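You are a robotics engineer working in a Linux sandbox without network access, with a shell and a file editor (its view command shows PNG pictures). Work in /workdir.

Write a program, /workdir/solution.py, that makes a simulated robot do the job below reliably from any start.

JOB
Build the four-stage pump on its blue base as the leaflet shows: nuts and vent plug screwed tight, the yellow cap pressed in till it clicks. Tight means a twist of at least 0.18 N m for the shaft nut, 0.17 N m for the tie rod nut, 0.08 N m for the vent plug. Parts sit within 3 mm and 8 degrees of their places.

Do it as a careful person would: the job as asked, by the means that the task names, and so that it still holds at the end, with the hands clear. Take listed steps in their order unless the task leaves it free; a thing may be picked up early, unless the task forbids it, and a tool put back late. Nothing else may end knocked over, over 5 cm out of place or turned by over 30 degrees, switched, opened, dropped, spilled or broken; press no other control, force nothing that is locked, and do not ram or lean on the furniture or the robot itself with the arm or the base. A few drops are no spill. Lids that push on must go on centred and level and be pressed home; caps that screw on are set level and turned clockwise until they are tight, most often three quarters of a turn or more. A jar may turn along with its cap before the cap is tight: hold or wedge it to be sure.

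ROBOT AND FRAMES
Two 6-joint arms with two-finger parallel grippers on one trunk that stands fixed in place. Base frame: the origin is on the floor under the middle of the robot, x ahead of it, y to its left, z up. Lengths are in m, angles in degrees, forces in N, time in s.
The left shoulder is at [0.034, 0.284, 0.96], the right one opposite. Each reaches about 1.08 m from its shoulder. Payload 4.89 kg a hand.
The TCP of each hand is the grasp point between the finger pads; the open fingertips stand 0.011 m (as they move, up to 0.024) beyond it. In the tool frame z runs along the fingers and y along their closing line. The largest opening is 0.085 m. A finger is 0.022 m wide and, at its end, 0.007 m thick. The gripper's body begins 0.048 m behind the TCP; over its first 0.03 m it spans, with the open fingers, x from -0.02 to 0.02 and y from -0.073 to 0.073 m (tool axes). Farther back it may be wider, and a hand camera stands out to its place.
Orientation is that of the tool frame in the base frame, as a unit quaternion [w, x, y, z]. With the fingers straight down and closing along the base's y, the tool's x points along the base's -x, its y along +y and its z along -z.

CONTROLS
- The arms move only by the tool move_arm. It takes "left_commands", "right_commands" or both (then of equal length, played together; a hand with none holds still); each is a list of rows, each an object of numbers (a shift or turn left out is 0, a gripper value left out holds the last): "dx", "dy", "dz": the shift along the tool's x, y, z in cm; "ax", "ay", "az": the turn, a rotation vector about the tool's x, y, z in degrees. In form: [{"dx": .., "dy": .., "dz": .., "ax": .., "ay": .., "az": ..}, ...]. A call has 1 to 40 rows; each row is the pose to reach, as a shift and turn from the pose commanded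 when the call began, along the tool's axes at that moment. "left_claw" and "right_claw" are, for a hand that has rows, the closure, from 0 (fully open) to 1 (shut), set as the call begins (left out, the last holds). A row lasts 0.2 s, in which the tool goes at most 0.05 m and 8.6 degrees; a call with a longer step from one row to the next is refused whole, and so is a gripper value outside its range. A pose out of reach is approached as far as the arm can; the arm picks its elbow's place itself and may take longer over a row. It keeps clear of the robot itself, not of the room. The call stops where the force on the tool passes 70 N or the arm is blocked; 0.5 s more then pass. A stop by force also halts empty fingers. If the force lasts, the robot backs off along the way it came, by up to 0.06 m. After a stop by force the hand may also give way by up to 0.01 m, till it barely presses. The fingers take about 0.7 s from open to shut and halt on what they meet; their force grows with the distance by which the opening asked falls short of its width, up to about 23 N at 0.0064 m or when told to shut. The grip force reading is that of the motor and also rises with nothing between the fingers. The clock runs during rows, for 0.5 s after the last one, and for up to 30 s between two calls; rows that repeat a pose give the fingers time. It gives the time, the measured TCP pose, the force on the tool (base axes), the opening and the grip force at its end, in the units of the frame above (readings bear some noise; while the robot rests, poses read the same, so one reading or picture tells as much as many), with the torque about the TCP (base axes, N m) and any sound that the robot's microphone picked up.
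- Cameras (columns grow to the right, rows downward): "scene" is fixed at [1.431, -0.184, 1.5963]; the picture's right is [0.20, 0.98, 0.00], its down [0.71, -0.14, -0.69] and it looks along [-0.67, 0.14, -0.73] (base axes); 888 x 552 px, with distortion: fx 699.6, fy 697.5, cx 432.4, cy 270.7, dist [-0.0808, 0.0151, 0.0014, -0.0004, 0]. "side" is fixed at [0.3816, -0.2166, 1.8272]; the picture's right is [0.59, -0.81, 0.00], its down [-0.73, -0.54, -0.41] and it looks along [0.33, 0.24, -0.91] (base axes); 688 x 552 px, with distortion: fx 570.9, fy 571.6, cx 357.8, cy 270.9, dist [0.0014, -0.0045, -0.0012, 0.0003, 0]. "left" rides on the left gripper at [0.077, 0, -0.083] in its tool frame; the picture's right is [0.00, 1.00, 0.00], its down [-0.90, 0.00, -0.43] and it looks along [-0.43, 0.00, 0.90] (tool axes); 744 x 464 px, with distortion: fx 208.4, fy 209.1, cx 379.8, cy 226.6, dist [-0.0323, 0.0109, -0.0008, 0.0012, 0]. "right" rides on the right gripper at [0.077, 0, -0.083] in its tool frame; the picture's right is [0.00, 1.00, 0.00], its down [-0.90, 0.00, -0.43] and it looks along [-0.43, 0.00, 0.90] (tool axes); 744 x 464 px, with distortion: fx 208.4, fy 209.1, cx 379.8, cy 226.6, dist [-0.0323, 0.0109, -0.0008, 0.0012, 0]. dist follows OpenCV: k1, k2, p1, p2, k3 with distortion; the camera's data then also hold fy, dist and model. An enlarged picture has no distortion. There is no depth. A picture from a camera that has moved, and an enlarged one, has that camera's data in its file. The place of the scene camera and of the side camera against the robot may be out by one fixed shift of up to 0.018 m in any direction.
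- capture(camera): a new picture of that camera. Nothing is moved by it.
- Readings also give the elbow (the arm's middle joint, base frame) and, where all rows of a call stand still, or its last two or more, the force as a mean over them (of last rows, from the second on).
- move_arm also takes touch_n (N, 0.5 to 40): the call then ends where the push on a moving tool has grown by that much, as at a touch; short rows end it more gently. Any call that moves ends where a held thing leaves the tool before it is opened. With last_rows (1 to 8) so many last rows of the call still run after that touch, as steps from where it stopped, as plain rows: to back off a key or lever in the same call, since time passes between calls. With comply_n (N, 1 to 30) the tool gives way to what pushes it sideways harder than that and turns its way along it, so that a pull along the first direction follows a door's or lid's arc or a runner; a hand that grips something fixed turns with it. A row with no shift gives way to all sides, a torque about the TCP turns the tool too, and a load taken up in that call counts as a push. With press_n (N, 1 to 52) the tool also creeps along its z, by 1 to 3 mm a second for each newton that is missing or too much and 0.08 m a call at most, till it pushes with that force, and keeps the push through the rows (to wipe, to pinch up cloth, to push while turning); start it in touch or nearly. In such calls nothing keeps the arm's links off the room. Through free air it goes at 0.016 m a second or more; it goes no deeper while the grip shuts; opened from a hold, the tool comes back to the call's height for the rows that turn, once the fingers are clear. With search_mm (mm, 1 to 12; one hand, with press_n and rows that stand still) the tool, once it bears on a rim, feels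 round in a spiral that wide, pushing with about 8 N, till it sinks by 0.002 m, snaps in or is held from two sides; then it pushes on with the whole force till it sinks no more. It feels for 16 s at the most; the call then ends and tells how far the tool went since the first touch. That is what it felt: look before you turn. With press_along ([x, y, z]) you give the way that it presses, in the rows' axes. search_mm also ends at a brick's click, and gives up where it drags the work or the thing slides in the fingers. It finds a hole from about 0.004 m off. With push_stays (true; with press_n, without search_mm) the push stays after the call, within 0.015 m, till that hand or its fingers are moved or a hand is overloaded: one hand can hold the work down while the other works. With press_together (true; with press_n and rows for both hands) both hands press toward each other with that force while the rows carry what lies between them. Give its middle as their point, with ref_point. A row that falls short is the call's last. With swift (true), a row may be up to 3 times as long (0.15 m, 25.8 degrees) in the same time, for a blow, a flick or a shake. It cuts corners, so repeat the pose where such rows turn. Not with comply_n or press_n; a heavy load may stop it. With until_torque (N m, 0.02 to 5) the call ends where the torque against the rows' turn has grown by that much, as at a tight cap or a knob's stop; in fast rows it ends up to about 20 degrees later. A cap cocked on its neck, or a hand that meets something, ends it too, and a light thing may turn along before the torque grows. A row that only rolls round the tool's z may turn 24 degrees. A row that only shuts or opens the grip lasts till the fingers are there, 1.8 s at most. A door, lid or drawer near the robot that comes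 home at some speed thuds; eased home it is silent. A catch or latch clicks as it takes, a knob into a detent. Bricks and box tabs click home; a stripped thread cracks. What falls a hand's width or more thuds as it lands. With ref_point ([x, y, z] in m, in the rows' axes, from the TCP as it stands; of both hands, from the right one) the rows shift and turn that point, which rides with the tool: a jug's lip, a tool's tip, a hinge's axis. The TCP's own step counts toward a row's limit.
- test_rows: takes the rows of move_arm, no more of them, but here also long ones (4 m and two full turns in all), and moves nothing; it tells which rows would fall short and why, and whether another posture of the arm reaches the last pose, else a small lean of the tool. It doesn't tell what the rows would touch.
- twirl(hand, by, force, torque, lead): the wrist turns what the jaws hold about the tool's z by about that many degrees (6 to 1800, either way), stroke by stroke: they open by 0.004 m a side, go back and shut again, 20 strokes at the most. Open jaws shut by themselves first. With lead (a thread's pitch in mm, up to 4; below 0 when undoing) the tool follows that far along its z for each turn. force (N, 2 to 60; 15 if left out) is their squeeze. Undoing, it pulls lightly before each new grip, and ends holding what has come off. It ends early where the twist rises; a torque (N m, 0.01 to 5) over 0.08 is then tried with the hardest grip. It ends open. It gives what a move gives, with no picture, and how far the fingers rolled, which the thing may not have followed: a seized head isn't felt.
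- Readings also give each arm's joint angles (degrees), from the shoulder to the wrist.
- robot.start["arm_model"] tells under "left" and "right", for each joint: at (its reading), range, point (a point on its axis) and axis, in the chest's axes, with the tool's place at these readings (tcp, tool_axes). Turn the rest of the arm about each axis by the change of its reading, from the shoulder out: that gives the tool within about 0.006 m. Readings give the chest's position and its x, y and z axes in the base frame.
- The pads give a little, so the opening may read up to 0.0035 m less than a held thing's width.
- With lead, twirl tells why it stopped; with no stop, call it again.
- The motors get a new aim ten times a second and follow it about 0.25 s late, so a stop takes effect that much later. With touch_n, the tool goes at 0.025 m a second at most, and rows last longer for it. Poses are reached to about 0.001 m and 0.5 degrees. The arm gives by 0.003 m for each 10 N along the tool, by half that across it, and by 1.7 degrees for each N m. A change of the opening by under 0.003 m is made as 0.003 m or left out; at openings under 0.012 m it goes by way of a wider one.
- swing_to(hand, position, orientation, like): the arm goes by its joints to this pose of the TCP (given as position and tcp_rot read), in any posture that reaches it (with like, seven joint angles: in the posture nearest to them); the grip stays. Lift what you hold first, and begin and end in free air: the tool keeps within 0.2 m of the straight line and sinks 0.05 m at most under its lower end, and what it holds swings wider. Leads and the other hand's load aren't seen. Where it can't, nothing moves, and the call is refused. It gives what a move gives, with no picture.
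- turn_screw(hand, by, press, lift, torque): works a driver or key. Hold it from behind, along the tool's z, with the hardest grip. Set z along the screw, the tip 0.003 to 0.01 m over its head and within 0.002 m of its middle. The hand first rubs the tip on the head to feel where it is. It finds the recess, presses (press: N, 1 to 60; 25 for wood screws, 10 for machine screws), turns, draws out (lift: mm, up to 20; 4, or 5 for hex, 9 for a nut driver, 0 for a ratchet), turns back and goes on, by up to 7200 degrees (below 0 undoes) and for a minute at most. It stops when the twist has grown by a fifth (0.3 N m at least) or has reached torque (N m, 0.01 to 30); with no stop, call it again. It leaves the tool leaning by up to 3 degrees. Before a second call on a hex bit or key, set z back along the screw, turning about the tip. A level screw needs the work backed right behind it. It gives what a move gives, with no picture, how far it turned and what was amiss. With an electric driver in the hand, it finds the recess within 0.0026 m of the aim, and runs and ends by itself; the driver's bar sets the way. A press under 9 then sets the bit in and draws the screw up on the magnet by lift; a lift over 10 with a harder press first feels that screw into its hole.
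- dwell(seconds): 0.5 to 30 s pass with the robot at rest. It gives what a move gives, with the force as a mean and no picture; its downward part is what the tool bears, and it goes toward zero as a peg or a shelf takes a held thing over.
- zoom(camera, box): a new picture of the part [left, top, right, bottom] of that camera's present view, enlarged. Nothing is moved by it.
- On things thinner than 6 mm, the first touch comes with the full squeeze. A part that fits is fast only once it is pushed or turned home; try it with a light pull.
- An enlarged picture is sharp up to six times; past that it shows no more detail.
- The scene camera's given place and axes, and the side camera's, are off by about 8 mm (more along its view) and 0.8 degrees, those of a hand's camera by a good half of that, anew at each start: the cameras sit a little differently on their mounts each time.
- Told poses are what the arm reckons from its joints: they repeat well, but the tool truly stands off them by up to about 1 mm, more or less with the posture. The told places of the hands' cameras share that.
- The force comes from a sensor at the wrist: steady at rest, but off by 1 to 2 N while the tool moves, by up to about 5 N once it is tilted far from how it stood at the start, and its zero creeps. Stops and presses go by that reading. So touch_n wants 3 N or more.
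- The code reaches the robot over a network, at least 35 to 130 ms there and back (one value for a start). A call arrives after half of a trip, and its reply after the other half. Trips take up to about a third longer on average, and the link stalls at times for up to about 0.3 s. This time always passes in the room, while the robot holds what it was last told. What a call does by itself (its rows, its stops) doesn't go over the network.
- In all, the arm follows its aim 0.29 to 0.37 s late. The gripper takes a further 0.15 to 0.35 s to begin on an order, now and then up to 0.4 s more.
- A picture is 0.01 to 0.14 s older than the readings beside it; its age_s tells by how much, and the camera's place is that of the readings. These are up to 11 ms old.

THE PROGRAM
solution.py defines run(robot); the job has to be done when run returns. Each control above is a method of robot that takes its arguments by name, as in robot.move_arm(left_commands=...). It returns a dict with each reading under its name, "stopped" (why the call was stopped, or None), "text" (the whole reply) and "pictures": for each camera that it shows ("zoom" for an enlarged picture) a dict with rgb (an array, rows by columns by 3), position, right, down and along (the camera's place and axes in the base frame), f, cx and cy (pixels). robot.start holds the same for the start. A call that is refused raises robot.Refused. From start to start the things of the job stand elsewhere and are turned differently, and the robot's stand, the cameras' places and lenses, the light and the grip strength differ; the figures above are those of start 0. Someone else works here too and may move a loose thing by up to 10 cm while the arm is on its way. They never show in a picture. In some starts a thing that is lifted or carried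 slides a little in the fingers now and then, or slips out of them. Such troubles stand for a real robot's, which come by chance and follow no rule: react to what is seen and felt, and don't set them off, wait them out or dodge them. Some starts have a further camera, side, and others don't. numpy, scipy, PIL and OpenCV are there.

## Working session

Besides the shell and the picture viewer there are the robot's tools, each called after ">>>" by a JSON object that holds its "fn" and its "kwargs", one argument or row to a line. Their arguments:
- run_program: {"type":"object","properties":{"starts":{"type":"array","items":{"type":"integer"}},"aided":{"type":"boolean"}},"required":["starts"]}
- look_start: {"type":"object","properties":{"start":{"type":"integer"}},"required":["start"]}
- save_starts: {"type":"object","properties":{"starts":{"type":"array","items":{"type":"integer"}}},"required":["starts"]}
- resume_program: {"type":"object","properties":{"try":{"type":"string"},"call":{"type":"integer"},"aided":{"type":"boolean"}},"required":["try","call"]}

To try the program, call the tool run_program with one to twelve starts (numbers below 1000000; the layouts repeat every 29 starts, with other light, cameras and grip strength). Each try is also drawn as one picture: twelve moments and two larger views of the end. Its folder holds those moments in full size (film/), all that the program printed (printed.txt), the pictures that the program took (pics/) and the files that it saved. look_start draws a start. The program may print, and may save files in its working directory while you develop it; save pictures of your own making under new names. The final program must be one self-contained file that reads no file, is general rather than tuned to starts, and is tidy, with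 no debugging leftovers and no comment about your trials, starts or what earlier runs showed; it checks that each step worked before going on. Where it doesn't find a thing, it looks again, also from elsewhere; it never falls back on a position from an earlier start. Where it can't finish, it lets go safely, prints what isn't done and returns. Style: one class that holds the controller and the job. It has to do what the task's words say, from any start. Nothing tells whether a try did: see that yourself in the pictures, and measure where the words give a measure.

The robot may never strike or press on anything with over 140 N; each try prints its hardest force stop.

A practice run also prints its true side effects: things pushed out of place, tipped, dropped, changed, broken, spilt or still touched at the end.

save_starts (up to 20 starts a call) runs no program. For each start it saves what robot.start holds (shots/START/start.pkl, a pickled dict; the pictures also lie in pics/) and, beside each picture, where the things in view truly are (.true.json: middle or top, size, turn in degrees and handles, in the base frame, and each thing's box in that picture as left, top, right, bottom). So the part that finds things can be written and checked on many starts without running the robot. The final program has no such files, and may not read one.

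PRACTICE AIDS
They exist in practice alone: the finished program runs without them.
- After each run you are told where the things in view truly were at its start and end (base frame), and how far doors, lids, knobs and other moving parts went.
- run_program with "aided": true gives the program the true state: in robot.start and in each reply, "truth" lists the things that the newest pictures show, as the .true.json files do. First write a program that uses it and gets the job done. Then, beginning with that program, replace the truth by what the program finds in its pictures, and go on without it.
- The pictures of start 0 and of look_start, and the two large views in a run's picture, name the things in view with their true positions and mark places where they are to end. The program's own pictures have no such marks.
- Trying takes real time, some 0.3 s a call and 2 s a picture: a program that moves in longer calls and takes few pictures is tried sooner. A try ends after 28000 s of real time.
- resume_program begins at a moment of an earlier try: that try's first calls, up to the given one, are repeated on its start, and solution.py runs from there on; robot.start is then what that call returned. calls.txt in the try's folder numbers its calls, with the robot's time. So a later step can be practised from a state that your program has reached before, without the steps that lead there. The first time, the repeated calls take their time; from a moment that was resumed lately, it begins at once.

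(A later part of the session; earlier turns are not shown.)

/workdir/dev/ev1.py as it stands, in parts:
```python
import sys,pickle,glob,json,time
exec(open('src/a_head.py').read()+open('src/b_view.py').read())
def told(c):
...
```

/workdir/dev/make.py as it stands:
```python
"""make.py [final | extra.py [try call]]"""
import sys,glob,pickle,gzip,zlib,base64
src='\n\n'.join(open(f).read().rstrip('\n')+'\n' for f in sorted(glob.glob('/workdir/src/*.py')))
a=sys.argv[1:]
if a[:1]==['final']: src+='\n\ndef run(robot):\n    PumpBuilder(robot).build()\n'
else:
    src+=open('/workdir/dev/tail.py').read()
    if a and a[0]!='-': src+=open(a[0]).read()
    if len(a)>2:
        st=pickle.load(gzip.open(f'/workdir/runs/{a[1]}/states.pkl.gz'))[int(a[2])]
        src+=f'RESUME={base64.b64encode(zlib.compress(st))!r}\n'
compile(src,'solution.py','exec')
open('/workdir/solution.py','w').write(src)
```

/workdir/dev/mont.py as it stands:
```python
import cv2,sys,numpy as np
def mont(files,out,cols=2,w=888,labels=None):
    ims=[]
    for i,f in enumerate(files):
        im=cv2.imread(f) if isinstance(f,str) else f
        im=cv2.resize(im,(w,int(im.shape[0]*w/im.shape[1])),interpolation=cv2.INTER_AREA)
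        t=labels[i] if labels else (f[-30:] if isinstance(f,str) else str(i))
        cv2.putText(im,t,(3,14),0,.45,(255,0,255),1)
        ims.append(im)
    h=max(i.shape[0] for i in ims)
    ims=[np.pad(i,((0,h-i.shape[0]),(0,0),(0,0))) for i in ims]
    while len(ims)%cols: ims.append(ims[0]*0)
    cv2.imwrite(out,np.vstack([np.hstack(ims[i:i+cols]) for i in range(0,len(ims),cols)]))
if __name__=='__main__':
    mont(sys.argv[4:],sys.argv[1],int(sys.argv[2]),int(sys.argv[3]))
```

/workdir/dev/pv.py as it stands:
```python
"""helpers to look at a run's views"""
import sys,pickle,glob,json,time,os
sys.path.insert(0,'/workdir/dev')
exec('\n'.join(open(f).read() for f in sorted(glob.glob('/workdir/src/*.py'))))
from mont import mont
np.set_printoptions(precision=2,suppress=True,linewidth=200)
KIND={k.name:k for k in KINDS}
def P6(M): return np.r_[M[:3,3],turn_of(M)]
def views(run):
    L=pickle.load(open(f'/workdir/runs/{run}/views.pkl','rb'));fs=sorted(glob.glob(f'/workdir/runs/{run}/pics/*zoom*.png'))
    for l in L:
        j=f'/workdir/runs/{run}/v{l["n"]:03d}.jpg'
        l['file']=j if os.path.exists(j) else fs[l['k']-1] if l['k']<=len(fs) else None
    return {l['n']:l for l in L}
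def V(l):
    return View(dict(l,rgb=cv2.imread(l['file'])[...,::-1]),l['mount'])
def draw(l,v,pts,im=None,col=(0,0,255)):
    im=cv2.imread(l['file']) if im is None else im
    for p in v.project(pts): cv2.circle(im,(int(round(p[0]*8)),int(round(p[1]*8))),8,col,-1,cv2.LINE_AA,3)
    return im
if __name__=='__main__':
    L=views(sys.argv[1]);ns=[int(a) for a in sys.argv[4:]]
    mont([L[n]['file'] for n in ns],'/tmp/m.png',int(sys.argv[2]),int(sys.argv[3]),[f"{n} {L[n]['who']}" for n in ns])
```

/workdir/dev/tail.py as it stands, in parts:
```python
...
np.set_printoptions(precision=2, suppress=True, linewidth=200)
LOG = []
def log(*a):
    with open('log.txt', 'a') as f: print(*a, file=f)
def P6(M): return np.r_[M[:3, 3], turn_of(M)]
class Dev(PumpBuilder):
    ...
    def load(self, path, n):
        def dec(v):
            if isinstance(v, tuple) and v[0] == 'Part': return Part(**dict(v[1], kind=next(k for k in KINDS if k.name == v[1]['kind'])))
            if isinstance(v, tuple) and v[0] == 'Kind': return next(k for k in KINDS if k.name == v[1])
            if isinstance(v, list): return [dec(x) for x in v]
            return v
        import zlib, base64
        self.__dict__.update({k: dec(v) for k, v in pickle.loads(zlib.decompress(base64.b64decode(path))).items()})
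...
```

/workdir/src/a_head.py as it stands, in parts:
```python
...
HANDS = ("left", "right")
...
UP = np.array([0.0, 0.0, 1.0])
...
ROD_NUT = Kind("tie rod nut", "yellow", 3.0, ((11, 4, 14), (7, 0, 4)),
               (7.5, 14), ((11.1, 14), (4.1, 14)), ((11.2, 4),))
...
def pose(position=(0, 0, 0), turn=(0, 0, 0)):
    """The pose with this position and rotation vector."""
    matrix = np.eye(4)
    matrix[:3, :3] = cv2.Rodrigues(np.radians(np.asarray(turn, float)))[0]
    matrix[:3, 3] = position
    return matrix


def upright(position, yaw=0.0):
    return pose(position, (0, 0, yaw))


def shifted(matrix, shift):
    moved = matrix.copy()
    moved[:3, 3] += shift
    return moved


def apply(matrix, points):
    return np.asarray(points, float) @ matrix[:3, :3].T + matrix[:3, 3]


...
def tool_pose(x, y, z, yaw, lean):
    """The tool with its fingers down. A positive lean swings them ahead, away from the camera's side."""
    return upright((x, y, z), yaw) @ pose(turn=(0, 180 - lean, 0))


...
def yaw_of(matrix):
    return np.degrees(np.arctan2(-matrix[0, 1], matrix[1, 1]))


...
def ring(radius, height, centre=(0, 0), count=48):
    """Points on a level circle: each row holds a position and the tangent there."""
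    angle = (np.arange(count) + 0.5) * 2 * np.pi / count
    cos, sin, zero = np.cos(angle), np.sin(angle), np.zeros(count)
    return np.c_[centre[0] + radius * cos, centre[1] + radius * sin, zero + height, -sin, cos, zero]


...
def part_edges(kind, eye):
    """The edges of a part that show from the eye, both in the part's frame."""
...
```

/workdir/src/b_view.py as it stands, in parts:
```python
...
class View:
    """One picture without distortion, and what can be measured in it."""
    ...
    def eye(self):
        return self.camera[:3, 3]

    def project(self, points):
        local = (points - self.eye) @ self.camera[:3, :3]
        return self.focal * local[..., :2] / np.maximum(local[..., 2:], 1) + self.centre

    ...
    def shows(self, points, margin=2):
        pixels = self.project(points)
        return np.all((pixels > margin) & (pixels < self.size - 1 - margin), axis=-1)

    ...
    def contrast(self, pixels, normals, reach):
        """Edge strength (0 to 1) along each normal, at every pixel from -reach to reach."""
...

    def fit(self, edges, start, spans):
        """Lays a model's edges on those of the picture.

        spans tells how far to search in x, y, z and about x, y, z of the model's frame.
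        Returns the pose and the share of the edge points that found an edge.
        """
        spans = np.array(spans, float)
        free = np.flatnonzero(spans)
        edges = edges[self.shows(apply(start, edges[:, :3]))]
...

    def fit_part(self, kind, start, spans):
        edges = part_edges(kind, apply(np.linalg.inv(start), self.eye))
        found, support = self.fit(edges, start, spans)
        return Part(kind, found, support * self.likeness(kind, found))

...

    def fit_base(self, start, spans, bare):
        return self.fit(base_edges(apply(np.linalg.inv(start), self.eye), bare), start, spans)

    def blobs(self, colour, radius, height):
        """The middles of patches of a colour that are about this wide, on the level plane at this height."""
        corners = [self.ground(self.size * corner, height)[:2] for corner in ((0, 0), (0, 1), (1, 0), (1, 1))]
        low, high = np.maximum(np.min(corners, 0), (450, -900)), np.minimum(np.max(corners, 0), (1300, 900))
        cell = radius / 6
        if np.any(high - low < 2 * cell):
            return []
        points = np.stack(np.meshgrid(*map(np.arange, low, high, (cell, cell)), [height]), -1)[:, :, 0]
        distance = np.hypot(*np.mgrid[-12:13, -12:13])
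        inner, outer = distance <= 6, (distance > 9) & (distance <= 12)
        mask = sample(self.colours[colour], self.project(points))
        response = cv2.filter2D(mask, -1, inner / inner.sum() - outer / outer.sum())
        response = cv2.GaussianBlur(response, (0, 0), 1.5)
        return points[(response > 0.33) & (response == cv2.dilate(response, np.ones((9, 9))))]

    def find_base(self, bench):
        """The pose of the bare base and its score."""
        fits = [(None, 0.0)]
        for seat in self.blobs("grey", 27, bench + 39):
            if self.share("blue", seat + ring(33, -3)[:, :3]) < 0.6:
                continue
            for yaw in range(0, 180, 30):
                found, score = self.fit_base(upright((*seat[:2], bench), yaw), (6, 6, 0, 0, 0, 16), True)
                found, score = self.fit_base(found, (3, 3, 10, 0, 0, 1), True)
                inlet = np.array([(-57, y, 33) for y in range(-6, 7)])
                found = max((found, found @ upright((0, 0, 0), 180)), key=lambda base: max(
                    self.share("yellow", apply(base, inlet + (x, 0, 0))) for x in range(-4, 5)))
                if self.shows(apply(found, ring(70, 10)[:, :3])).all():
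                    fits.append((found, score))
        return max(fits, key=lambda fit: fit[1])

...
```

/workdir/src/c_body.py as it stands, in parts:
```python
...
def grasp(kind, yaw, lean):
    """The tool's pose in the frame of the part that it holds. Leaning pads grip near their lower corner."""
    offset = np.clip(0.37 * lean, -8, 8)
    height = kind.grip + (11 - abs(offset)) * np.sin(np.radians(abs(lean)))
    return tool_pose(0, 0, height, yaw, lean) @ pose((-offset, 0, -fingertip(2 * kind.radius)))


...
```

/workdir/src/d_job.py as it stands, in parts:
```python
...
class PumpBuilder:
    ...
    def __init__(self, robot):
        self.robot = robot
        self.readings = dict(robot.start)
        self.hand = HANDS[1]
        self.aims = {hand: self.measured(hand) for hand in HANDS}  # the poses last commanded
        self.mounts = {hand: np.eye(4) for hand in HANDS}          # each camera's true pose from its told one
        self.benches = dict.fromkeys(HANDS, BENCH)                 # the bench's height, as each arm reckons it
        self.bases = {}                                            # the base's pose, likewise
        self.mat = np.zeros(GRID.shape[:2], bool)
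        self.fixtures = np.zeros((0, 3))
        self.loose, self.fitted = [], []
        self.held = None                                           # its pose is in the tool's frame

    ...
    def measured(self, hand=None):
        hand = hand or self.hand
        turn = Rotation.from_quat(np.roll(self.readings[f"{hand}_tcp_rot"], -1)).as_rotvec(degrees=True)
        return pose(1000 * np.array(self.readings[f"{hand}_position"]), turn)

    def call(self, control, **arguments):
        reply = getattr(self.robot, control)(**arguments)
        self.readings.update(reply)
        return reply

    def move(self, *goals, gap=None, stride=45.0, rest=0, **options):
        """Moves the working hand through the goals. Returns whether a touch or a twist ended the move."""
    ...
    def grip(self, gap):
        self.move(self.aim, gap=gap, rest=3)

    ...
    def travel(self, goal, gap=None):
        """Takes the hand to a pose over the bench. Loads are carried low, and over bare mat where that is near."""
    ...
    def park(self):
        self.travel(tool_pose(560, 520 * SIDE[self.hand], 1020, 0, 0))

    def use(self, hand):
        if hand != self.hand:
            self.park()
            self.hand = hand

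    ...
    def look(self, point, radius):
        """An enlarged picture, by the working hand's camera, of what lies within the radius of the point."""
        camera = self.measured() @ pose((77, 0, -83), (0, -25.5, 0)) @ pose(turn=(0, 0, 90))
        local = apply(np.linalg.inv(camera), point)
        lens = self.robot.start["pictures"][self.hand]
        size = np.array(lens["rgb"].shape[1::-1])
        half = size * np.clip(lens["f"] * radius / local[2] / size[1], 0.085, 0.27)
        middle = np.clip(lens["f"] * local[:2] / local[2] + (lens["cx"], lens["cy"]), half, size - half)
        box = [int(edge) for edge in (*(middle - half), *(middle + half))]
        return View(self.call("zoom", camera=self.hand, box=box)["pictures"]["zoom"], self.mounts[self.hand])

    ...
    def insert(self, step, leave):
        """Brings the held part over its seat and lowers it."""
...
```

```bash
cd /workdir; grep -E "curve" runs/009_start4/log.txt | sed 's/  */ /g' | cut -c1-150 | sed -n '1,12p;34,42p'; python3 - <<'E'
s=open('src/d_job.py').read()
s=s.replace('lens = self.robot.start["pictures"][self.hand]\n        size = np.array(lens["rgb"].shape[1::-1])\n        half = size * np.clip(lens["f"] * radius','focal, centre, size = self.lenses[self.hand]\n        half = size * np.clip(focal * radius').replace('lens["f"] * local[:2] / local[2] + (lens["cx"], lens["cy"])','focal * local[:2] / local[2] + centre')
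s=s.replace('''        self.hand = HANDS[1]
''','''        self.lenses = {name: (picture["f"], (picture["cx"], picture["cy"]), np.array(picture["rgb"].shape[1::-1]))
                       for name, picture in robot.start["pictures"].items()}
        self.hand = HANDS[1]
''')
open('src/d_job.py','w').write(s)
s=open('dev/tail.py').read()
s=s.replace("print(*a, file=f)","print(*a, f'@{time.time()-T0:.0f}' if a[0].startswith('  ') else '', file=f)").replace("LOG = []","LOG = []; T0 = time.time()")
open('dev/tail.py','w').write(s)
import pickle
p=pickle.load(open('shots/4/start.pkl','rb'))['pictures']['left'];print(p['f'],p['cx'],p['cy'])
E
cat > dev/x2.py <<'E'
class Job(Dev):
    def roll(self,by,per,sink=0,**k):
        n=int(np.ceil(abs(by)/per)); o=self.call('move_arm',left_commands=[dict(az=by*(i+1)/n,dz=sink/10*(i+1)/n) for i in range(n)],**k)
        self.aims['left']=self.measured(); return o
    def build(self):
        self.lenses={h:(208.4,(379.8,226.6),np.array([744,464])) for h in HANDS}
        self.use('left')
        t=upright((850.3,100.2,self.bench+179))@tool_pose(0,0,24.2,0,0)
        self.travel(shifted(t,8*UP),0); self.grip(0); self.look(t[:3,3]-40*UP,35)
        self.move(shifted(t,-8*UP),touch_n=3,stride=2)
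        for f in (5,10,15,20,30,40,50):
            self.move(self.aim,press_n=f,rest=7); print(f,(self.measured()[2,3]-self.bench-24.2).round(1),self.readings['left_force'],[l for l in self.readings['text'].split('\n') if not l.startswith(('left','right','chest','t:'))])
        self.move(shifted(t,8*UP)); self.look(t[:3,3]-40*UP,35)
        self.move(shifted(t,12*UP)@pose(turn=(0,0,90)),gap=60); self.look(t[:3,3]-40*UP,35)
        self.move(shifted(t,12*UP)@pose(turn=(0,0,-90)),gap=60); self.look(t[:3,3]-40*UP,35)
        t=upright((835.4,147.4,self.bench+159))@grasp(ROD_NUT,130,0)
        self.travel(shifted(t,25*UP),30); self.move(t,touch_n=5)
        for i in range(5):
            self.call('move_arm',left_commands=[{}],left_claw=1)
            o=self.roll(288,24,.8,until_torque=.25)
            if o['stopped']:
                self.roll(30,2,until_torque=.25);self.roll(30,2,until_torque=.3);self.roll(30,2,until_torque=.4);self.roll(30,4,until_torque=.5)
            self.call('move_arm',left_commands=[{}],left_claw=1-30/85)
            if o['stopped']: break
            self.roll(-288,24)
        self.move(shifted(self.aim,30*UP))
        self.park()
E
python3 dev/make.py dev/x2.py 008_start4 404
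```

```text
 407 t1437.4 curve move_arm l 20 {'left_claw': 0.62} [761.1 178.4 969. 43.69 -0.02] F[0.1, -0.8, 0.1] T[0.08, 0.04, -0.01] gap 32.7
 408 t1439.9 curve move_arm l 8 {'left_claw': 0.62} [835.1 53.6 947.1 59.9 -0.11] F[-0.1, -0.9, 0.4] T[0.11, 0.01, 0.01] gap 32.7
 409 t1441.8 curve move_arm l 1 {'touch_n': 5} [834.9 53.3 922.4 59.9 -0.11] F[0.1, -1.0, 0.7] T[0.13, 0.04, 0.0] gap 32.7
 410 t1443.4 curve move_arm l 4 {'left_claw': 1.0} [835.3 53. 922.8 59.9 0.21] F[1.9, -1.7, 1.3] T[0.08, 0.0, 0.02] gap 21.6
 411 t1444.5 curve dwell l 0 {'seconds': 0.5} [835.3 53.1 922.8 59.9 0.21] F[2.4, -1.8, 0.4] T[0.06, -0.01, 0.0] gap 21.6
 412 t1445.8 curve move_arm l 2 {} [835.3 53.1 922.7 52.21 0.2 ] F[0.1, -0.6, 0.6] T[0.07, 0.04, 0.17] gap 21.6
 413 t1446.9 curve dwell l 0 {'seconds': 0.5} [835.3 53.1 922.7 52.1 0.2] F[-0.3, -0.9, 0.3] T[0.13, 0.0, 0.11] gap 21.6
 414 t1448.1 curve move_arm l 1 {} [835.2 53.1 922.7 44.16 0.19] F[-0.2, -1.0, 0.4] T[0.15, 0.03, 0.15] gap 21.9
 415 t1449.3 curve dwell l 0 {'seconds': 0.5} [835.2 53.1 922.7 44.05 0.15] F[0.2, -1.2, 0.4] T[0.17, 0.01, 0.1] gap 21.9
 416 t1450.4 curve move_arm l 1 {} [835.2 53.2 922.6 36.36 0.14] F[-0.3, -0.9, 0.6] T[0.14, 0.0, 0.11] gap 21.9
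 417 t1451.6 curve dwell l 0 {'seconds': 0.5} [835.2 53.2 922.6 36.11 0.18] F[0.2, -1.3, 0.5] T[0.18, 0.04, 0.09] gap 21.9
 418 t1452.7 curve move_arm l 1 {} [835.1 53.3 922.6 28.13 0.19] F[0.1, -1.1, 0.4] T[0.2, 0.04, 0.04] gap 21.6
 440 t1477.6 curve move_arm l 1 {} [835.2 53.8 952.9 -51.8 0.1] F[0.1, -1.4, -0.1] T[0.19, 0.04, -0.01] gap 31.6
 441 t1482.0 curve move_arm l 18 {'left_claw': 0.65} [816.5 99.1 958.6 59.75 0.1 ] F[0.3, -1.1, 0.0] T[0.13, 0.08, 0.0] gap 31.6
 442 t1484.1 curve move_arm l 1 {'touch_n': 5} [816.3 99.7 937.5 59.75 0.1 ] F[-0.3, -1.0, 1.4] T[0.13, 0.0, 0.0] gap 31.6 stopped in row 1 (left hand
 443 t1485.7 curve move_arm l 4 {'left_claw': 1.0} [816.5 99.5 937.7 59.75 0.1 ] F[1.5, -2.1, 0.3] T[0.12, -0.01, 0.0] gap 20.0
 444 t1486.9 curve dwell l 0 {'seconds': 0.5} [816.5 99.5 937.7 59.75 0.1 ] F[1.8, -2.1, 0.4] T[0.09, 0.01, 0.01] gap 20.0
 445 t1488.0 curve move_arm l 1 {} [816.7 99.6 937.6 52.21 0.1 ] F[0.7, -1.1, 2.3] T[0.12, 0.01, 0.18] gap 20.0
 446 t1489.2 curve dwell l 0 {'seconds': 0.5} [816.7 99.6 937.6 52.1 0.1] F[0.7, -0.8, 3.1] T[0.13, 0.02, 0.16] gap 20.0
 447 t1490.2 curve move_arm l 1 {} [816.8 99.5 937.5 43.9 0.15] F[0.6, -1.5, 0.9] T[0.15, 0.0, 0.12] gap 20.0
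 448 t1491.4 curve dwell l 0 {'seconds': 0.5} [816.8 99.5 937.5 43.9 0.15] F[0.6, -1.3, 0.6] T[0.17, 0.04, 0.08] gap 20.0
208.4 379.8 226.6
```

>>> {"fn": "resume_program", "kwargs": {
  "try": "008_start4",
  "call": 404
}}

```text
start 4: the program ran to its end; ended at 1462 s after 15 calls; force stops 0; side effects: ms dust is still touched; picture: runs/010_start4/film.png
truly, at the start (base frame, m): stage impeller middle [0.788, 0.337, 0.745], turned 126.0 degrees; stage sleeve middle [0.75, 0.535, 0.745], turned 144.0 degrees; stage chamber middle [0.692, 0.031, 0.752], turned -46.0 degrees; stage impeller middle [0.682, 0.32, 0.745], turned -178.0 degrees; stage sleeve middle [0.742, 0.405, 0.745], turned 129.0 degrees; stage chamber middle [0.704, -0.346, 0.752], turned 49.0 degrees; stage impeller middle [0.724, 0.212, 0.745], turned 79.0 degrees; stage sleeve middle [0.679, 0.134, 0.745], turned 145.0 degrees; stage chamber middle [0.809, -0.09, 0.752], turned -112.0 degrees; stage impeller middle [0.886, 0.34, 0.745], turned 30.0 degrees; stage sleeve middle [0.636, 0.428, 0.745], turned 4.0 degrees; stage chamber middle [0.908, -0.237, 0.752], turned -120.0 degrees; discharge head middle [0.652, -0.155, 0.76], turned -94.0 degrees; shaft nut middle [0.678, 0.382, 0.747], turned 160.0 degrees; tie rod nut middle [0.652, 0.234, 0.747], turned -86.0 degrees; tie rod nut middle [0.89, 0.224, 0.747], turned 156.0 degrees
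truly, at the end (base frame, m): stage chamber middle [0.836, 0.1, 0.812], turned -5.0 degrees; stage chamber middle [0.836, 0.1, 0.834], turned 109.0 degrees; stage chamber middle [0.836, 0.1, 0.79], turned -72.0 degrees; stage chamber middle [0.836, 0.1, 0.857], turned -59.0 degrees; discharge head middle [0.835, 0.099, 0.887], turned -90.0 degrees; tie rod nut middle [0.835, 0.147, 0.905], turned -114.0 degrees; tie rod nut middle [0.835, 0.053, 0.902], turned 11.0 degrees; vent plug middle [0.816, 0.099, 0.909], turned 122.0 degrees; outlet cap middle [0.849, 0.099, 0.906], turned 172.0 degrees; suction base middle [0.831, 0.1, 0.827], turned -90.0 degrees; four-stage pump leaflet middle [1.061, 0.211, 0.873], turned -94.0 degrees
5 174.7 [0.1, -1.4, 4.1] []
10 174.5 [-0.6, -1.4, 10.3] []
15 174.4 [-1.4, -0.6, 14.9] []
20 173.4 [-4.6, -0.8, 20.4] ['heard: snap']
30 173.3 [-3.3, 0.0, 29.0] []
40 173.1 [-6.3, 3.0, 39.4] []
50 173.0 [-8.0, 3.8, 49.6] []
Traceback (most recent call last):
  File "solution.py", line 1018, in run
    d.build()
    ~~~~~~~^^
  File "solution.py", line 1038, in build
    self.move(shifted(t,8*UP)); self.look(t[:3,3]-40*UP,35)
    ~~~~~~~~~^^^^^^^^^^^^^^^^^
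  File "solution.py", line 572, in move
    raise Hitch(stopped or "the arm fell short")
<run_path>.Hitch: the arm fell short
fitted 18 calls 419 t 1461.8 cpu 1
```

```bash
cd /workdir; cat runs/010_start4/log.txt | sed 's/  */ /g' | cut -c1-270 | tail -42
```

```text
 405 t1428.9 park move_arm r 20 {} [ 677.3 -267.9 992.3 3.81 5.75] F[-0.7, 0.6, -1.0] T[-0.06, -0.06, 0.02] gap 32.7 @3
 406 t1432.5 park move_arm r 14 {} [ 559.3 -519.9 1019.7 -0.11 -0.11] F[-0.3, 0.6, -1.2] T[-0.06, 0.0, 0.04] gap 32.7 @5
 407 t1437.4 build move_arm l 20 {'left_claw': 1.0} [789.8 187. 966.8 -0.34 -0.12] F[0.1, -0.8, 0.3] T[0.08, 0.04, -0.01] gap 0.0 @8
 408 t1439.5 build move_arm l 6 {'left_claw': 1.0} [850. 100.5 950.7 0.11 0.11] F[0.2, -0.9, 0.4] T[0.12, 0.06, 0.01] gap 0.0 @9
 409 t1441.1 build move_arm l 4 {'left_claw': 1.0} [850. 100.3 950.7 0.11 0.11] F[0.1, -1.0, 0.4] T[0.13, 0.05, 0.0] gap 0.0 @10
 410 build zoom @11
 411 t1443.8 build move_arm l 9 {'touch_n': 3} [849.9 100.2 938.4 0.11 0.11] F[0.1, -1.3, 1.1] T[0.17, 0.04, 0.01] gap 0.0 stopped in row 9 (left hand): the force on the tool changed by as much as was asked; the commanded pose now lies on the row's line, as far along as
 412 t1446.2 build move_arm l 8 {'press_n': 5} [850.1 100.1 938.2 0.11 0.23] F[0.1, -1.4, 4.1] T[0.21, 0.07, 0.01] gap 0.0 @29
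 413 t1448.6 build move_arm l 8 {'press_n': 10} [850.1 100.4 938. 0.11 0.11] F[-0.6, -1.4, 10.3] T[0.25, 0.13, 0.01] gap 0.0 @44
 414 t1451.1 build move_arm l 8 {'press_n': 15} [850.1 100. 937.9 0. 0.11] F[-1.4, -0.6, 14.9] T[0.18, 0.13, 0.01] gap 0.0 @56
 415 t1453.5 build move_arm l 8 {'press_n': 20} [849.7 100.3 936.9 0.11 0.11] F[-4.6, -0.8, 20.4] T[0.18, 0.18, 0.03] gap 0.0 heard: snap @70
 416 t1455.9 build move_arm l 8 {'press_n': 30} [849.6 100.3 936.8 0.11 0.34] F[-3.3, 0.0, 29.0] T[0.24, 0.18, 0.02] gap 0.0 @83
 417 t1458.4 build move_arm l 8 {'press_n': 40} [849.6 100.3 936.6 0.11 0.46] F[-6.3, 3.0, 39.4] T[0.28, 0.32, 0.01] gap 0.0 @97
 418 t1460.8 build move_arm l 8 {'press_n': 50} [849.6 100.3 936.5 0.11 0.57] F[-8.0, 3.8, 49.6] T[0.29, 0.41, 0.01] gap 0.0 @110
 419 t1461.8 build move_arm l 1 {} [850. 100.3 936.8 0.11 -0.23] F[-7.2, 1.6, 27.5] T[0.26, 0.23, 0.01] gap 0.0 @115
Traceback (most recent call last):
 File "solution.py", line 1018, in run
 d.build()
 ~~~~~~~^^
 File "solution.py", line 1038, in build
 self.move(shifted(t,8*UP)); self.look(t[:3,3]-40*UP,35)
 ~~~~~~~~~^^^^^^^^^^^^^^^^^
 File "solution.py", line 572, in move
 raise Hitch(stopped or "the arm fell short")
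<run_path>.Hitch: the arm fell short
 
```

```bash
cd /workdir; python3 - <<'E'
s=open('dev/x2.py').read()
a=s.index("        t=upright((850.3"); b=s.index("        t=upright((835.4")
s=s[:a]+s[b:]
s=s.replace("self.roll(30,2,until_torque=.25);self.roll(30,2,until_torque=.3);self.roll(30,2,until_torque=.4);self.roll(30,4,until_torque=.5)","""self.tr()
                for q in (.15,.2,.25,.3,.35):
                    self.call('move_arm',left_commands=[{}],left_claw=1-30/85); self.roll(-24,24); self.call('move_arm',left_commands=[{}],left_claw=1); self.roll(36,4,until_torque=q); self.tr()""").replace("until_torque=.25)\n            if","until_torque=.12); self.tr()\n            if")
s+='''    def tr(self):
        o=self.robot.capture(camera='left'); log('TR',[(t['name'],t['centre'],t['yaw'],{k:v for k,v in t.items() if k not in ('name','centre','size','yaw','box','tilt')}) for t in o['truth'] if 'rod' in t['name'] and t['centre'][1]>.1])
'''
open('dev/x2.py','w').write(s)
E
python3 dev/make.py dev/x2.py 008_start4 404
```

```text
(no output)
```

>>> {"fn": "resume_program", "kwargs": {
  "try": "008_start4",
  "call": 404,
  "aided": true
}}

```text
start 4: the program ran to its end; ended at 1503 s after 43 calls; force stops 0; side effects: none; picture: runs/011_start4/film.png
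truly, at the start (base frame, m): stage impeller middle [0.788, 0.337, 0.745], turned 126.0 degrees; stage sleeve middle [0.75, 0.535, 0.745], turned 144.0 degrees; stage chamber middle [0.692, 0.031, 0.752], turned -46.0 degrees; stage impeller middle [0.682, 0.32, 0.745], turned -178.0 degrees; stage sleeve middle [0.742, 0.405, 0.745], turned 129.0 degrees; stage chamber middle [0.704, -0.346, 0.752], turned 49.0 degrees; stage impeller middle [0.724, 0.212, 0.745], turned 79.0 degrees; stage sleeve middle [0.679, 0.134, 0.745], turned 145.0 degrees; stage chamber middle [0.809, -0.09, 0.752], turned -112.0 degrees; stage impeller middle [0.886, 0.34, 0.745], turned 30.0 degrees; stage sleeve middle [0.636, 0.428, 0.745], turned 4.0 degrees; stage chamber middle [0.908, -0.237, 0.752], turned -120.0 degrees; discharge head middle [0.652, -0.155, 0.76], turned -94.0 degrees; shaft nut middle [0.678, 0.382, 0.747], turned 160.0 degrees; tie rod nut middle [0.652, 0.234, 0.747], turned -86.0 degrees; tie rod nut middle [0.89, 0.224, 0.747], turned 156.0 degrees
truly, at the end (base frame, m): stage chamber middle [0.836, 0.1, 0.813], turned -5.0 degrees; stage chamber middle [0.836, 0.1, 0.835], turned 108.0 degrees; stage chamber middle [0.836, 0.1, 0.791], turned -72.0 degrees; stage chamber middle [0.836, 0.1, 0.857], turned -59.0 degrees; discharge head middle [0.835, 0.099, 0.886], turned -90.0 degrees; tie rod nut middle [0.835, 0.147, 0.904], turned 86.0 degrees; tie rod nut middle [0.835, 0.053, 0.903], turned 11.0 degrees; vent plug middle [0.816, 0.099, 0.909], turned 121.0 degrees; outlet cap middle [0.85, 0.099, 0.907], turned 172.0 degrees
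fitted 18 calls 439 t 1503.3 cpu 1
```

```bash
cd /workdir; cat runs/011_start4/log.txt | sed 's/  */ /g; s/; the commanded pose now lies on the row.s line, as far along as the tool got/ LINE/' | cut -c1-290 | tail -52
```

```text
 405 t1428.9 park move_arm r 20 {} [ 677.3 -267.9 992.3 3.81 5.75] F[-0.7, 0.6, -1.0] T[-0.06, -0.06, 0.02] gap 32.7 @4
 406 t1432.5 park move_arm r 14 {} [ 559.3 -519.9 1019.7 -0.11 -0.11] F[-0.3, 0.6, -1.2] T[-0.06, 0.0, 0.04] gap 32.7 @6
 407 t1437.4 build move_arm l 20 {'left_claw': 0.65} [797.3 197.1 962.9 112.17 0. ] F[0.1, -0.8, 0.2] T[0.09, 0.04, -0.01] gap 29.7 @8
 408 t1439.0 build move_arm l 4 {'left_claw': 0.65} [835.2 147.5 949.7 129.84 0.1 ] F[0.2, -0.5, 0.0] T[0.06, 0.06, 0.01] gap 29.7 @9
 409 t1441.0 build move_arm l 1 {'touch_n': 5} [835.2 147.5 925.2 129.84 0.1 ] F[0.3, -0.8, 0.8] T[0.09, 0.06, 0.01] gap 29.7 @10
 410 t1442.4 build move_arm l 1 {'left_claw': 1} [835.3 147.5 925.4 129.84 0.05] F[0.9, -0.7, 0.6] T[0.13, 0.07, 0.02] gap 21.9 @15
 411 t1447.3 roll move_arm l 12 {'until_torque': 0.12} [ 835.3 147.5 924.7 -157.99 0.13] F[0.0, -0.8, 0.7] T[0.12, 0.06, 0.07] gap 21.9 @44
TR [('tie rod nut', [0.835, 0.147, 0.904], -42.0, {'foot_top_z': [0.897, 0.911]})] 
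 412 t1448.9 build move_arm l 1 {'left_claw': 0.65} [ 835.3 147.5 924.7 -157.99 0.13] F[0.1, -1.1, 0.7] T[0.15, 0.05, 0.0] gap 30.8 @50
 413 t1452.1 roll move_arm l 12 {} [835.2 147.6 924.7 130.1 -0.05] F[0.3, -1.1, 0.4] T[0.13, 0.06, 0.01] gap 30.8 @52
 414 t1453.5 build move_arm l 1 {'left_claw': 1} [835.3 147.7 924.8 130.1 0. ] F[0.2, -1.1, 0.4] T[0.23, 0.0, -0.01] gap 21.6 @57
 415 t1456.1 roll move_arm l 12 {'until_torque': 0.12} [835.4 147.6 924.6 36.47 -0.04] F[0.5, -1.4, 0.1] T[0.21, 0.11, -0.06] gap 21.3 stopped in row 6 (left hand): the torque grew by the amount asked; the commanded pose is now the measured one @73
TR [('tie rod nut', [0.835, 0.147, 0.904], -129.0, {'foot_top_z': [0.897, 0.911]})] 
TR [('tie rod nut', [0.835, 0.147, 0.904], -129.0, {'foot_top_z': [0.897, 0.911]})] 
 416 t1457.8 build move_arm l 1 {'left_claw': 0.65} [835.4 147.6 924.6 38.07 0.03] F[0.2, -1.3, 0.4] T[0.18, 0.05, 0.0] gap 30.5 @82
 417 t1458.8 roll move_arm l 1 {} [835.4 147.6 924.6 61.85 -0.06] F[0.1, -1.2, 0.3] T[0.15, 0.04, -0.01] gap 30.5 @82
 418 t1460.3 build move_arm l 1 {'left_claw': 1} [835.4 147.7 924.7 61.85 -0.06] F[0.5, -1.1, 0.6] T[0.19, 0.08, -0.01] gap 21.6 @87
 419 t1464.1 roll move_arm l 9 {'until_torque': 0.15} [835.5 147.6 924.6 26.13 -0.03] F[0.3, -1.3, 0.0] T[0.15, 0.09, 0.08] gap 21.6 @112
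TR [('tie rod nut', [0.835, 0.147, 0.904], -164.0, {'foot_top_z': [0.897, 0.911]})] 
 420 t1465.7 build move_arm l 1 {'left_claw': 0.65} [835.5 147.6 924.6 26.13 -0.03] F[0.6, -1.3, 0.1] T[0.17, 0.11, 0.0] gap 30.5 @118
 421 t1466.8 roll move_arm l 1 {} [835.5 147.6 924.6 49.9 0. ] F[-0.1, -1.4, 0.4] T[0.18, 0.0, 0.0] gap 30.5 @119
 422 t1468.2 build move_arm l 1 {'left_claw': 1} [835.5 147.6 924.7 49.9 -0.05] F[-0.7, -1.0, 0.6] T[0.17, -0.02, 0.0] gap 21.9 @124
 423 t1472.1 roll move_arm l 9 {'until_torque': 0.2} [835.5 147.6 924.6 14.36 -0.13] F[0.1, -0.9, 0.4] T[0.09, 0.05, 0.09] gap 21.9 @148
TR [('tie rod nut', [0.835, 0.147, 0.904], 160.0, {'foot_top_z': [0.897, 0.911]})] 
 424 t1473.8 build move_arm l 1 {'left_claw': 0.65} [835.5 147.6 924.6 14.01 -0.13] F[0.3, -1.1, 0.2] T[0.14, 0.07, 0.0] gap 30.0 @154
 425 t1474.9 roll move_arm l 1 {} [835.5 147.6 924.6 37.92 -0.15] F[0.2, -1.4, 0.4] T[0.18, 0.05, 0.01] gap 30.0 @155
 426 t1476.5 build move_arm l 1 {'left_claw': 1} [835.5 147.6 924.7 38.03 -0.15] F[-0.2, -1.1, 0.4] T[0.17, 0.02, 0.01] gap 21.9 @160
 427 t1479.9 roll move_arm l 9 {'until_torque': 0.25} [835.5 147.6 924.6 2.18 -0.12] F[0.6, -0.6, 0.0] T[0.04, 0.08, 0.12] gap 21.3 @182
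TR [('tie rod nut', [0.835, 0.147, 0.904], 137.0, {'foot_top_z': [0.897, 0.911]})] 
 428 t1481.5 build move_arm l 1 {'left_claw': 0.65} [835.5 147.6 924.6 1.95 -0.12] F[0.3, -0.9, 0.1] T[0.11, 0.07, 0.0] gap 30.5 @188
 429 t1482.6 roll move_arm l 1 {} [835.5 147.6 924.6 25.77 -0.14] F[-0.2, -0.9, 0.2] T[0.11, 0.0, 0.0] gap 30.5 @189
 430 t1484.0 build move_arm l 1 {'left_claw': 1} [835.5 147.6 924.7 25.88 -0.14] F[-0.2, -0.9, 0.2] T[0.13, 0.01, 0.02] gap 21.6 @193
 431 t1487.0 roll move_arm l 9 {'until_torque': 0.3} [835.5 147.6 924.6 -9.76 -0.1 ] F[-0.1, -0.9, 0.8] T[0.11, 0.02, 0.12] gap 21.6 @211
TR [('tie rod nut', [0.835, 0.147, 0.904], 101.0, {'foot_top_z': [0.897, 0.911]})] 
 432 t1488.7 build move_arm l 1 {'left_claw': 0.65} [835.5 147.6 924.6 -10.33 -0.1 ] F[-0.2, -1.1, 0.6] T[0.13, 0.01, 0.01] gap 30.5 @216
 433 t1489.7 roll move_arm l 1 {} [835.5 147.6 924.6 14.01 -0.11] F[-0.1, -1.4, 0.3] T[0.2, 0.02, 0.0] gap 30.5 @217
 434 t1491.2 build move_arm l 1 {'left_claw': 1} [835.5 147.6 924.6 14.01 -0.11] F[-0.3, -1.4, 0.4] T[0.22, -0.01, 0.01] gap 21.9 @222
 435 t1494.2 roll move_arm l 9 {'until_torque': 0.35} [835.5 147.6 924.6 -21.68 -0.09] F[0.1, -1.1, 0.1] T[0.15, 0.02, 0.07] gap 21.6 @240
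TR [('tie rod nut', [0.835, 0.147, 0.904], 87.0, {'foot_top_z': [0.897, 0.911]})] 
 436 t1495.8 build move_arm l 1 {'left_claw': 0.65} [835.5 147.5 924.6 -22.26 -0.09] F[0.3, -1.1, 0.1] T[0.16, 0.06, -0.01] gap 30.5 @247
 437 t1496.8 build move_arm l 1 {} [835.2 147.5 954. -22.26 -0.09] F[-0.3, -1.0, -0.1] T[0.14, -0.01, -0.01] gap 30.5 @248
 438 t1501.7 park move_arm l 20 {} [ 596.8 469.7 1013. -2.86 0.34] F[-0.5, -0.8, 0.0] T[0.1, -0.04, -0.02] gap 30.5 @251
 439 t1503.3 park move_arm l 4 {} [ 560.5 520.1 1019.3 -0. 0.23] F[0.1, -0.9, 0.0] T[0.13, 0.03, -0.01] gap 30.5 @252
```

```bash
cd /workdir; cat > dev/x2.py <<'E'
class Job(Dev):
    def roll(self,by,per,sink=0,**k):
        n=int(np.ceil(abs(by)/per)); o=self.call('move_arm',left_commands=[dict(az=by*(i+1)/n,dz=sink/10*(i+1)/n) for i in range(n)],**k)
        self.aims['left']=self.measured(); return o
    def build(self):
        self.use('left')
        for xy,z in (((835.4,147.5),158),((835.2,53.3),156)):
            t=upright((*xy,self.bench+z))@grasp(ROD_NUT,130,0)
            self.travel(shifted(t,25*UP),30); self.move(t,touch_n=5)
            self.call('move_arm',left_commands=[{}],left_claw=1); q=.18; self.tr(xy,0,None)
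            for i in range(9):
                if yaw_of(self.aim)<-60:
                    self.call('move_arm',left_commands=[{}],left_claw=1-30/85); self.roll(-210,24); self.call('move_arm',left_commands=[{}],left_claw=1);self.tr(xy,0,None)
                o=self.roll(96,12,until_torque=q); self.tr(xy,q,o)
                if o['stopped']: q+=.04
                elif xy[1]<100 and i>2: break
            self.call('move_arm',left_commands=[{}],left_claw=1-30/85)
            self.move(shifted(self.aim,30*UP))
    def tr(self,xy,q,r):
        o=self.robot.capture(camera='scene'); print(round(q,2),r and bool(r['stopped']),'t',self.readings['t'],'hand',round(yaw_of(self.aim)),self.readings['left_gripper_force'],self.readings['left_wrist_torque'][2],[(t['name'][:4],t['centre'][2],t['yaw'],t['tilt']) for t in o['truth'] if 'rod' in t['name'] or 'head' in t['name']])
E
python3 dev/make.py dev/x2.py 008_start4 404
```

```text
(no output)
```

>>> {"fn": "resume_program", "kwargs": {
  "try": "008_start4",
  "call": 404,
  "aided": true
}}

```text
start 4: the program ran to its end; ended at 1523 s after 58 calls; force stops 0; side effects: none; picture: runs/012_start4/film.png
truly, at the start (base frame, m): stage impeller middle [0.788, 0.337, 0.745], turned 126.0 degrees; stage sleeve middle [0.75, 0.535, 0.745], turned 144.0 degrees; stage chamber middle [0.692, 0.031, 0.752], turned -46.0 degrees; stage impeller middle [0.682, 0.32, 0.745], turned -178.0 degrees; stage sleeve middle [0.742, 0.405, 0.745], turned 129.0 degrees; stage chamber middle [0.704, -0.346, 0.752], turned 49.0 degrees; stage impeller middle [0.724, 0.212, 0.745], turned 79.0 degrees; stage sleeve middle [0.679, 0.134, 0.745], turned 145.0 degrees; stage chamber middle [0.809, -0.09, 0.752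], turned -112.0 degrees; stage impeller middle [0.886, 0.34, 0.745], turned 30.0 degrees; stage sleeve middle [0.636, 0.428, 0.745], turned 4.0 degrees; stage chamber middle [0.908, -0.237, 0.752], turned -120.0 degrees; discharge head middle [0.652, -0.155, 0.76], turned -94.0 degrees; shaft nut middle [0.678, 0.382, 0.747], turned 160.0 degrees; tie rod nut middle [0.652, 0.234, 0.747], turned -86.0 degrees; tie rod nut middle [0.89, 0.224, 0.747], turned 156.0 degrees
truly, at the end (base frame, m): stage chamber middle [0.836, 0.1, 0.813], turned -5.0 degrees; stage chamber middle [0.836, 0.1, 0.835], turned 108.0 degrees; stage chamber middle [0.836, 0.1, 0.79], turned -72.0 degrees; stage chamber middle [0.836, 0.1, 0.857], turned -59.0 degrees; discharge head middle [0.835, 0.1, 0.886], turned -90.0 degrees; tie rod nut middle [0.835, 0.147, 0.903], turned -28.0 degrees; tie rod nut middle [0.835, 0.053, 0.903], turned 11.0 degrees; vent plug middle [0.816, 0.1, 0.909], turned 121.0 degrees; outlet cap middle [0.85, 0.099, 0.907], turned 172.0 degrees; suction base middle [0.831, 0.1, 0.827], turned -90.0 degrees; four-stage pump leaflet middle [1.061, 0.211, 0.873], turned -94.0 degrees
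0 None t 1442.4 hand 130 20.4 0.03 [('disc', 0.887, -90.0, 2), ('tie ', 0.905, -114.0, 0), ('tie ', 0.902, 11.0, 0)]
0.18 False t 1445.8 hand 34 20.4 0.07 [('disc', 0.887, -90.0, 1), ('tie ', 0.905, 150.0, 0), ('tie ', 0.902, 11.0, 0)]
0.18 False t 1448.4 hand -62 21.0 0.07 [('disc', 0.886, -90.0, 1), ('tie ', 0.905, 54.0, 0), ('tie ', 0.903, 11.0, 0)]
0 None t 1454.1 hand 148 20.6 0.0 [('disc', 0.886, -90.0, 1), ('tie ', 0.905, 54.0, 0), ('tie ', 0.903, 11.0, 0)]
0.18 False t 1457.9 hand 52 20.3 0.07 [('disc', 0.886, -90.0, 1), ('tie ', 0.904, -42.0, 0), ('tie ', 0.903, 11.0, 0)]
0.18 False t 1460.5 hand -44 21.2 0.09 [('disc', 0.886, -90.0, 1), ('tie ', 0.904, -137.0, 0), ('tie ', 0.903, 11.0, 0)]
0.18 False t 1463.1 hand -140 21.2 0.11 [('disc', 0.886, -90.0, 1), ('tie ', 0.904, 148.0, 0), ('tie ', 0.903, 11.0, 0)]
0 None t 1469.2 hand 70 20.9 0.0 [('disc', 0.886, -90.0, 1), ('tie ', 0.904, 148.0, 0), ('tie ', 0.903, 11.0, 0)]
0.18 True t 1472.4 hand -3 20.4 -0.05 [('disc', 0.886, -90.0, 1), ('tie ', 0.904, 72.0, 0), ('tie ', 0.903, 11.0, 0)]
0.22 True t 1475.7 hand -76 20.5 -0.01 [('disc', 0.886, -90.0, 1), ('tie ', 0.904, 1.0, 0), ('tie ', 0.903, 11.0, 0)]
0 None t 1481.5 hand 134 21.1 0.0 [('disc', 0.886, -90.0, 1), ('tie ', 0.904, 1.0, 0), ('tie ', 0.903, 11.0, 0)]
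0.26 False t 1484.9 hand 39 20.5 0.11 [('disc', 0.886, -90.0, 1), ('tie ', 0.903, -23.0, 0), ('tie ', 0.903, 11.0, 0)]
0.26 False t 1488.3 hand -57 21.1 0.13 [('disc', 0.886, -90.0, 0), ('tie ', 0.903, -30.0, 0), ('tie ', 0.903, 11.0, 0)]
0 None t 1501.8 hand 130 20.9 0.0 [('disc', 0.886, -90.0, 0), ('tie ', 0.903, -30.0, 0), ('tie ', 0.903, 11.0, 0)]
0.18 True t 1503.3 hand 114 20.8 -0.03 [('disc', 0.886, -90.0, 0), ('tie ', 0.903, -30.0, 0), ('tie ', 0.903, 11.0, 0)]
0.22 False t 1507.1 hand 18 21.4 0.07 [('disc', 0.886, -90.0, 1), ('tie ', 0.903, -29.0, 0), ('tie ', 0.903, 11.0, 0)]
0.22 False t 1510.5 hand -78 20.5 0.06 [('disc', 0.886, -90.0, 1), ('tie ', 0.903, -29.0, 0), ('tie ', 0.903, 11.0, 0)]
0 None t 1516.7 hand 132 20.8 0.01 [('disc', 0.886, -90.0, 1), ('tie ', 0.903, -29.0, 0), ('tie ', 0.903, 11.0, 0)]
0.22 False t 1520.5 hand 36 20.9 0.02 [('disc', 0.886, -90.0, 1), ('tie ', 0.903, -28.0, 0), ('tie ', 0.903, 11.0, 0)]
fitted 18 calls 443 t 1523.1 cpu 1
```

```bash
cd /workdir; python3 - <<'E'
s=open('src/b_view.py').read()
a=s.index('    def fit(self'); b=s.index('    def fit_part(')
s=s[:a]+s[b:]
s=s.replace('''        edges = part_edges(kind, apply(np.linalg.inv(start), self.eye))
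        found, support = self.fit(edges, start, spans)
''','''        found, support = fit_edges([self], kind.edges, start, spans)
''')
a=s.index('    def fit_base('); b=s.index('    def blobs(')
s=s[:a]+s[b:]
s=s.replace('self.fit_base(upright((*seat[:2], bench), yaw), (6, 6, 0, 0, 0, 16), True)','fit_edges([self], plate_edges, upright((*seat[:2], bench), yaw), (6, 6, 0, 0, 0, 16))').replace('self.fit_base(found, (3, 3, 10, 0, 0, 1), True)','fit_edges([self], plate_edges, found, (3, 3, 0, 0, 0, 2))')
s+='''

def fit_edges(views, model, start, spans):
    """Lays a model's edges on those of the pictures.

    model gives the edges that show from an eye; spans tells how far to search in x, y, z and about x, y, z
    of the model's frame. Returns the pose and the share of the edge points that found an edge.
    """
    free = np.flatnonzero(spans)
    spans = np.array(spans, float)[free]
    shown = [(view, model(apply(np.linalg.inv(start), view.eye))) for view in views]
    shown = [(view, edges[view.shows(apply(start, edges[:, :3]))]) for view, edges in shown]
    shown = [(view, edges) for view, edges in shown if len(edges) >= 16]
    if not shown:
        return start, 0.0
    tolerance = np.concatenate([np.maximum(1.2, 0.45 * view.focal / np.linalg.norm(
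        apply(start, edges[:, :3]) - view.eye, axis=1)) for view, edges in shown])
    rows = np.arange(len(tolerance))

    def moved(matrix, amounts):
        change = np.zeros(6)
        change[free] = amounts
        return matrix @ pose(change[:3], change[3:])

    def linearised(matrix):
        """How far each edge point moves across its edge for each free unit, and a probe of the pictures there."""
        slopes, lines = [], []
        for view, edges in shown:
            pixels = view.project(apply(matrix, edges[:, :3]))
            tangents = view.project(apply(matrix, edges[:, :3] + 0.1 * edges[:, 3:])) - pixels
            normals = tangents[:, ::-1] * (1, -1) / (np.linalg.norm(tangents, axis=1, keepdims=True) + 1e-9)
            nudged = np.array([apply(moved(matrix, nudge), edges[:, :3]) for nudge in 0.1 * np.eye(len(free))])
            slopes.append(10 * np.sum((view.project(nudged) - pixels) * normals, axis=2).T)
            lines.append((view, pixels, normals))
        return np.vstack(slopes), lambda reach: np.vstack([View.contrast(*line, reach) for line in lines])

    found, slack = start, np.inf
    count = {1: 41, 2: 25, 3: 15, 4: 9}.get(len(free), 5)
    while slack >= 1.2:
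        slope, probe = linearised(found)
        sweep = np.abs(slope) @ spans
        reach, slack = int(sweep.max()) + 2, float(np.median(sweep)) / (count - 1)
        strength = cv2.dilate(probe(reach), np.ones((1, 2 * int(slack / 2) + 1)))
        strength = cv2.GaussianBlur(strength, (0, 1), max(0.5, slack / 2))
        grid = np.stack(np.meshgrid(*[np.linspace(-s, s, count) for s in spans]), -1).reshape(-1, len(free))
        found = moved(found, grid[strength[rows, np.rint(grid @ slope.T).astype(int) + reach].sum(axis=1).argmax()])
        spans = spans * min(0.6, 3.5 / (count - 1))
    reach = int(2 * tolerance.max()) + 2
    offsets = np.arange(1 - reach, reach)
    for _ in range(4):
        slope, probe = linearised(found)
        strength = probe(reach)
        before, middle, after = strength[:, :-2], strength[:, 1:-1], strength[:, 2:]
        peaks = middle * (middle >= before) * (middle > after)
        best = (peaks * np.exp(-0.25 * (offsets / tolerance[:, None]) ** 2)).argmax(axis=1)
        a, b, c = before[rows, best], middle[rows, best], after[rows, best]
        miss = offsets[best] + np.clip(0.5 * (c - a) / np.maximum(2 * b - a - c, 1e-6), -0.5, 0.5)
        weight = np.minimum(peaks[rows, best], 0.5) / (1 + (miss / tolerance) ** 2)
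        weighted = slope * weight[:, None]
        found = moved(found, np.linalg.solve(weighted.T @ weighted + 0.05 * np.eye(len(free)),
                                             weighted.T @ (miss * weight)))
    return found, float(np.mean((peaks[rows, best] > 0.25) & (np.abs(miss) < tolerance)))
'''
open('src/b_view.py','w').write(s)
E
cat > dev/unwrap.py <<'E'
from pv import *
# overlay rings on pictures, cropped and enlarged
def crop(im,v,P,r,w=500):
    c=v.project(P);h=v.focal*r/np.linalg.norm(P-v.eye);s=w/2/h
    M=np.array([[s,0,w/2-s*c[0]],[0,s,w/2-s*c[1]]]);return cv2.warpAffine(im,M,(w,w),flags=cv2.INTER_CUBIC),M
def over(im,v,P,r,pts,w=500):
    o,M=crop(im,v,P,r,w)
    for p in v.project(pts)@M[:,:2].T+M[:,2]: cv2.circle(o,(int(p[0]*8),int(p[1]*8)),9,(0,0,255),-1,cv2.LINE_AA,3)
    return o
E
python3 - <<'E'
import sys;sys.path.insert(0,'/workdir/dev')
from unwrap import *
L=views('008_start4')
def flanks(r,z0,z1,c,eye,n=20):
    d=eye[:2]-c[:2];p=np.array([-d[1],d[0]])/np.linalg.norm(d)
    return np.array([(*(c[:2]+s*r*p),z,0,0,1) for s in(1,-1) for z in np.linspace(z0,z1,n)])
for ns in ((38,41),(53,56)):
    vs=[V(L[n]) for n in ns];l=L[ns[0]];b=upright((835.3,100.2,l['bench']))
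    for r in (26,26.5,27,27.5):
        f,s=fit_edges(vs,lambda e:ring(r,39,count=96),b,(2,2,4,0,0,0));print('seat',r,f[:3,3]-(0,0,l['bench']-39),round(s,2))
    for nm,r,z0,z1,c in (('shaft',5,50,126,(0,0)),('m8',4,130,142,(0,0)),('rod+',3,100,150,(0,47)),('rod+',3,155,172,(0,47)),('rod-',3,100,150,(0,-47))):
        f,s=fit_edges(vs,lambda e:flanks(r,z0,z1,np.array(c),e),b,(2,2,0,0,0,0));print(nm,f[:2,3],round(s,2))
print([(n,l['who'],l['step']) for n,l in L.items() if 268<n<352 and l['who']!='scene'])
S=pickle.load(open('runs/007_start0/shots.pkl','rb'));ims=[]
hs=[c for c in S if c['tag'].startswith('head')];vs=[View(c,np.eye(4)) for c in hs]
mont([np.ascontiguousarray(c['rgb'][...,::-1]) for c in hs]+[L[n]['file'] for n,l in L.items() if 268<n<302 and l['who']!='scene'],'/tmp/m.png',3,500)
E
```

```text
seat 26 [835.05  99.73  40.97] 0.94
seat 26.5 [835.49 100.02  39.36] 0.58
seat 27 [835.56  99.99  37.76] 0.58
seat 27.5 [837.35 100.28  38.77] 0.71
shaft [834.92  99.67] 0.89
m8 [835.09  99.05] 0.75
rod+ [834.26  99.66] 0.54
rod+ [837.44  99.35] 0.85
rod- [836.86 101.11] 0.78
seat 26 [835.22 100.54  39.84] 0.88
seat 26.5 [835.51 100.66  38.09] 0.55
seat 27 [836.81 100.37  42.25] 0.64
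seat 27.5 [837.21 100.75  39.79] 0.73
shaft [835.07 100.61] 0.93
m8 [835.07 100.74] 0.85
rod+ [835.47 100.12] 0.79
rod+ [837.32  98.23] 0.56
rod- [835.89 101.76] 0.68
[(269, 'verify', 13), (272, 'overlook', 13), (274, 'overlook', 13), (276, 'overlook', 13), (278, 'overlook', 13), (283, 'overlook', 13), (289, 'pick', 13), (293, 'inspect_held', 13), (296, 'check_held', 13), (301, 'verify', 14), (305, 'pick', 14), (309, 'inspect_held', 14), (311, 'check_held', 14), (323, 'verify', 15), (327, 'pick', 15), (331, 'inspect_held', 15), (333, 'check_held', 15), (349, 'verify', 16)]
```

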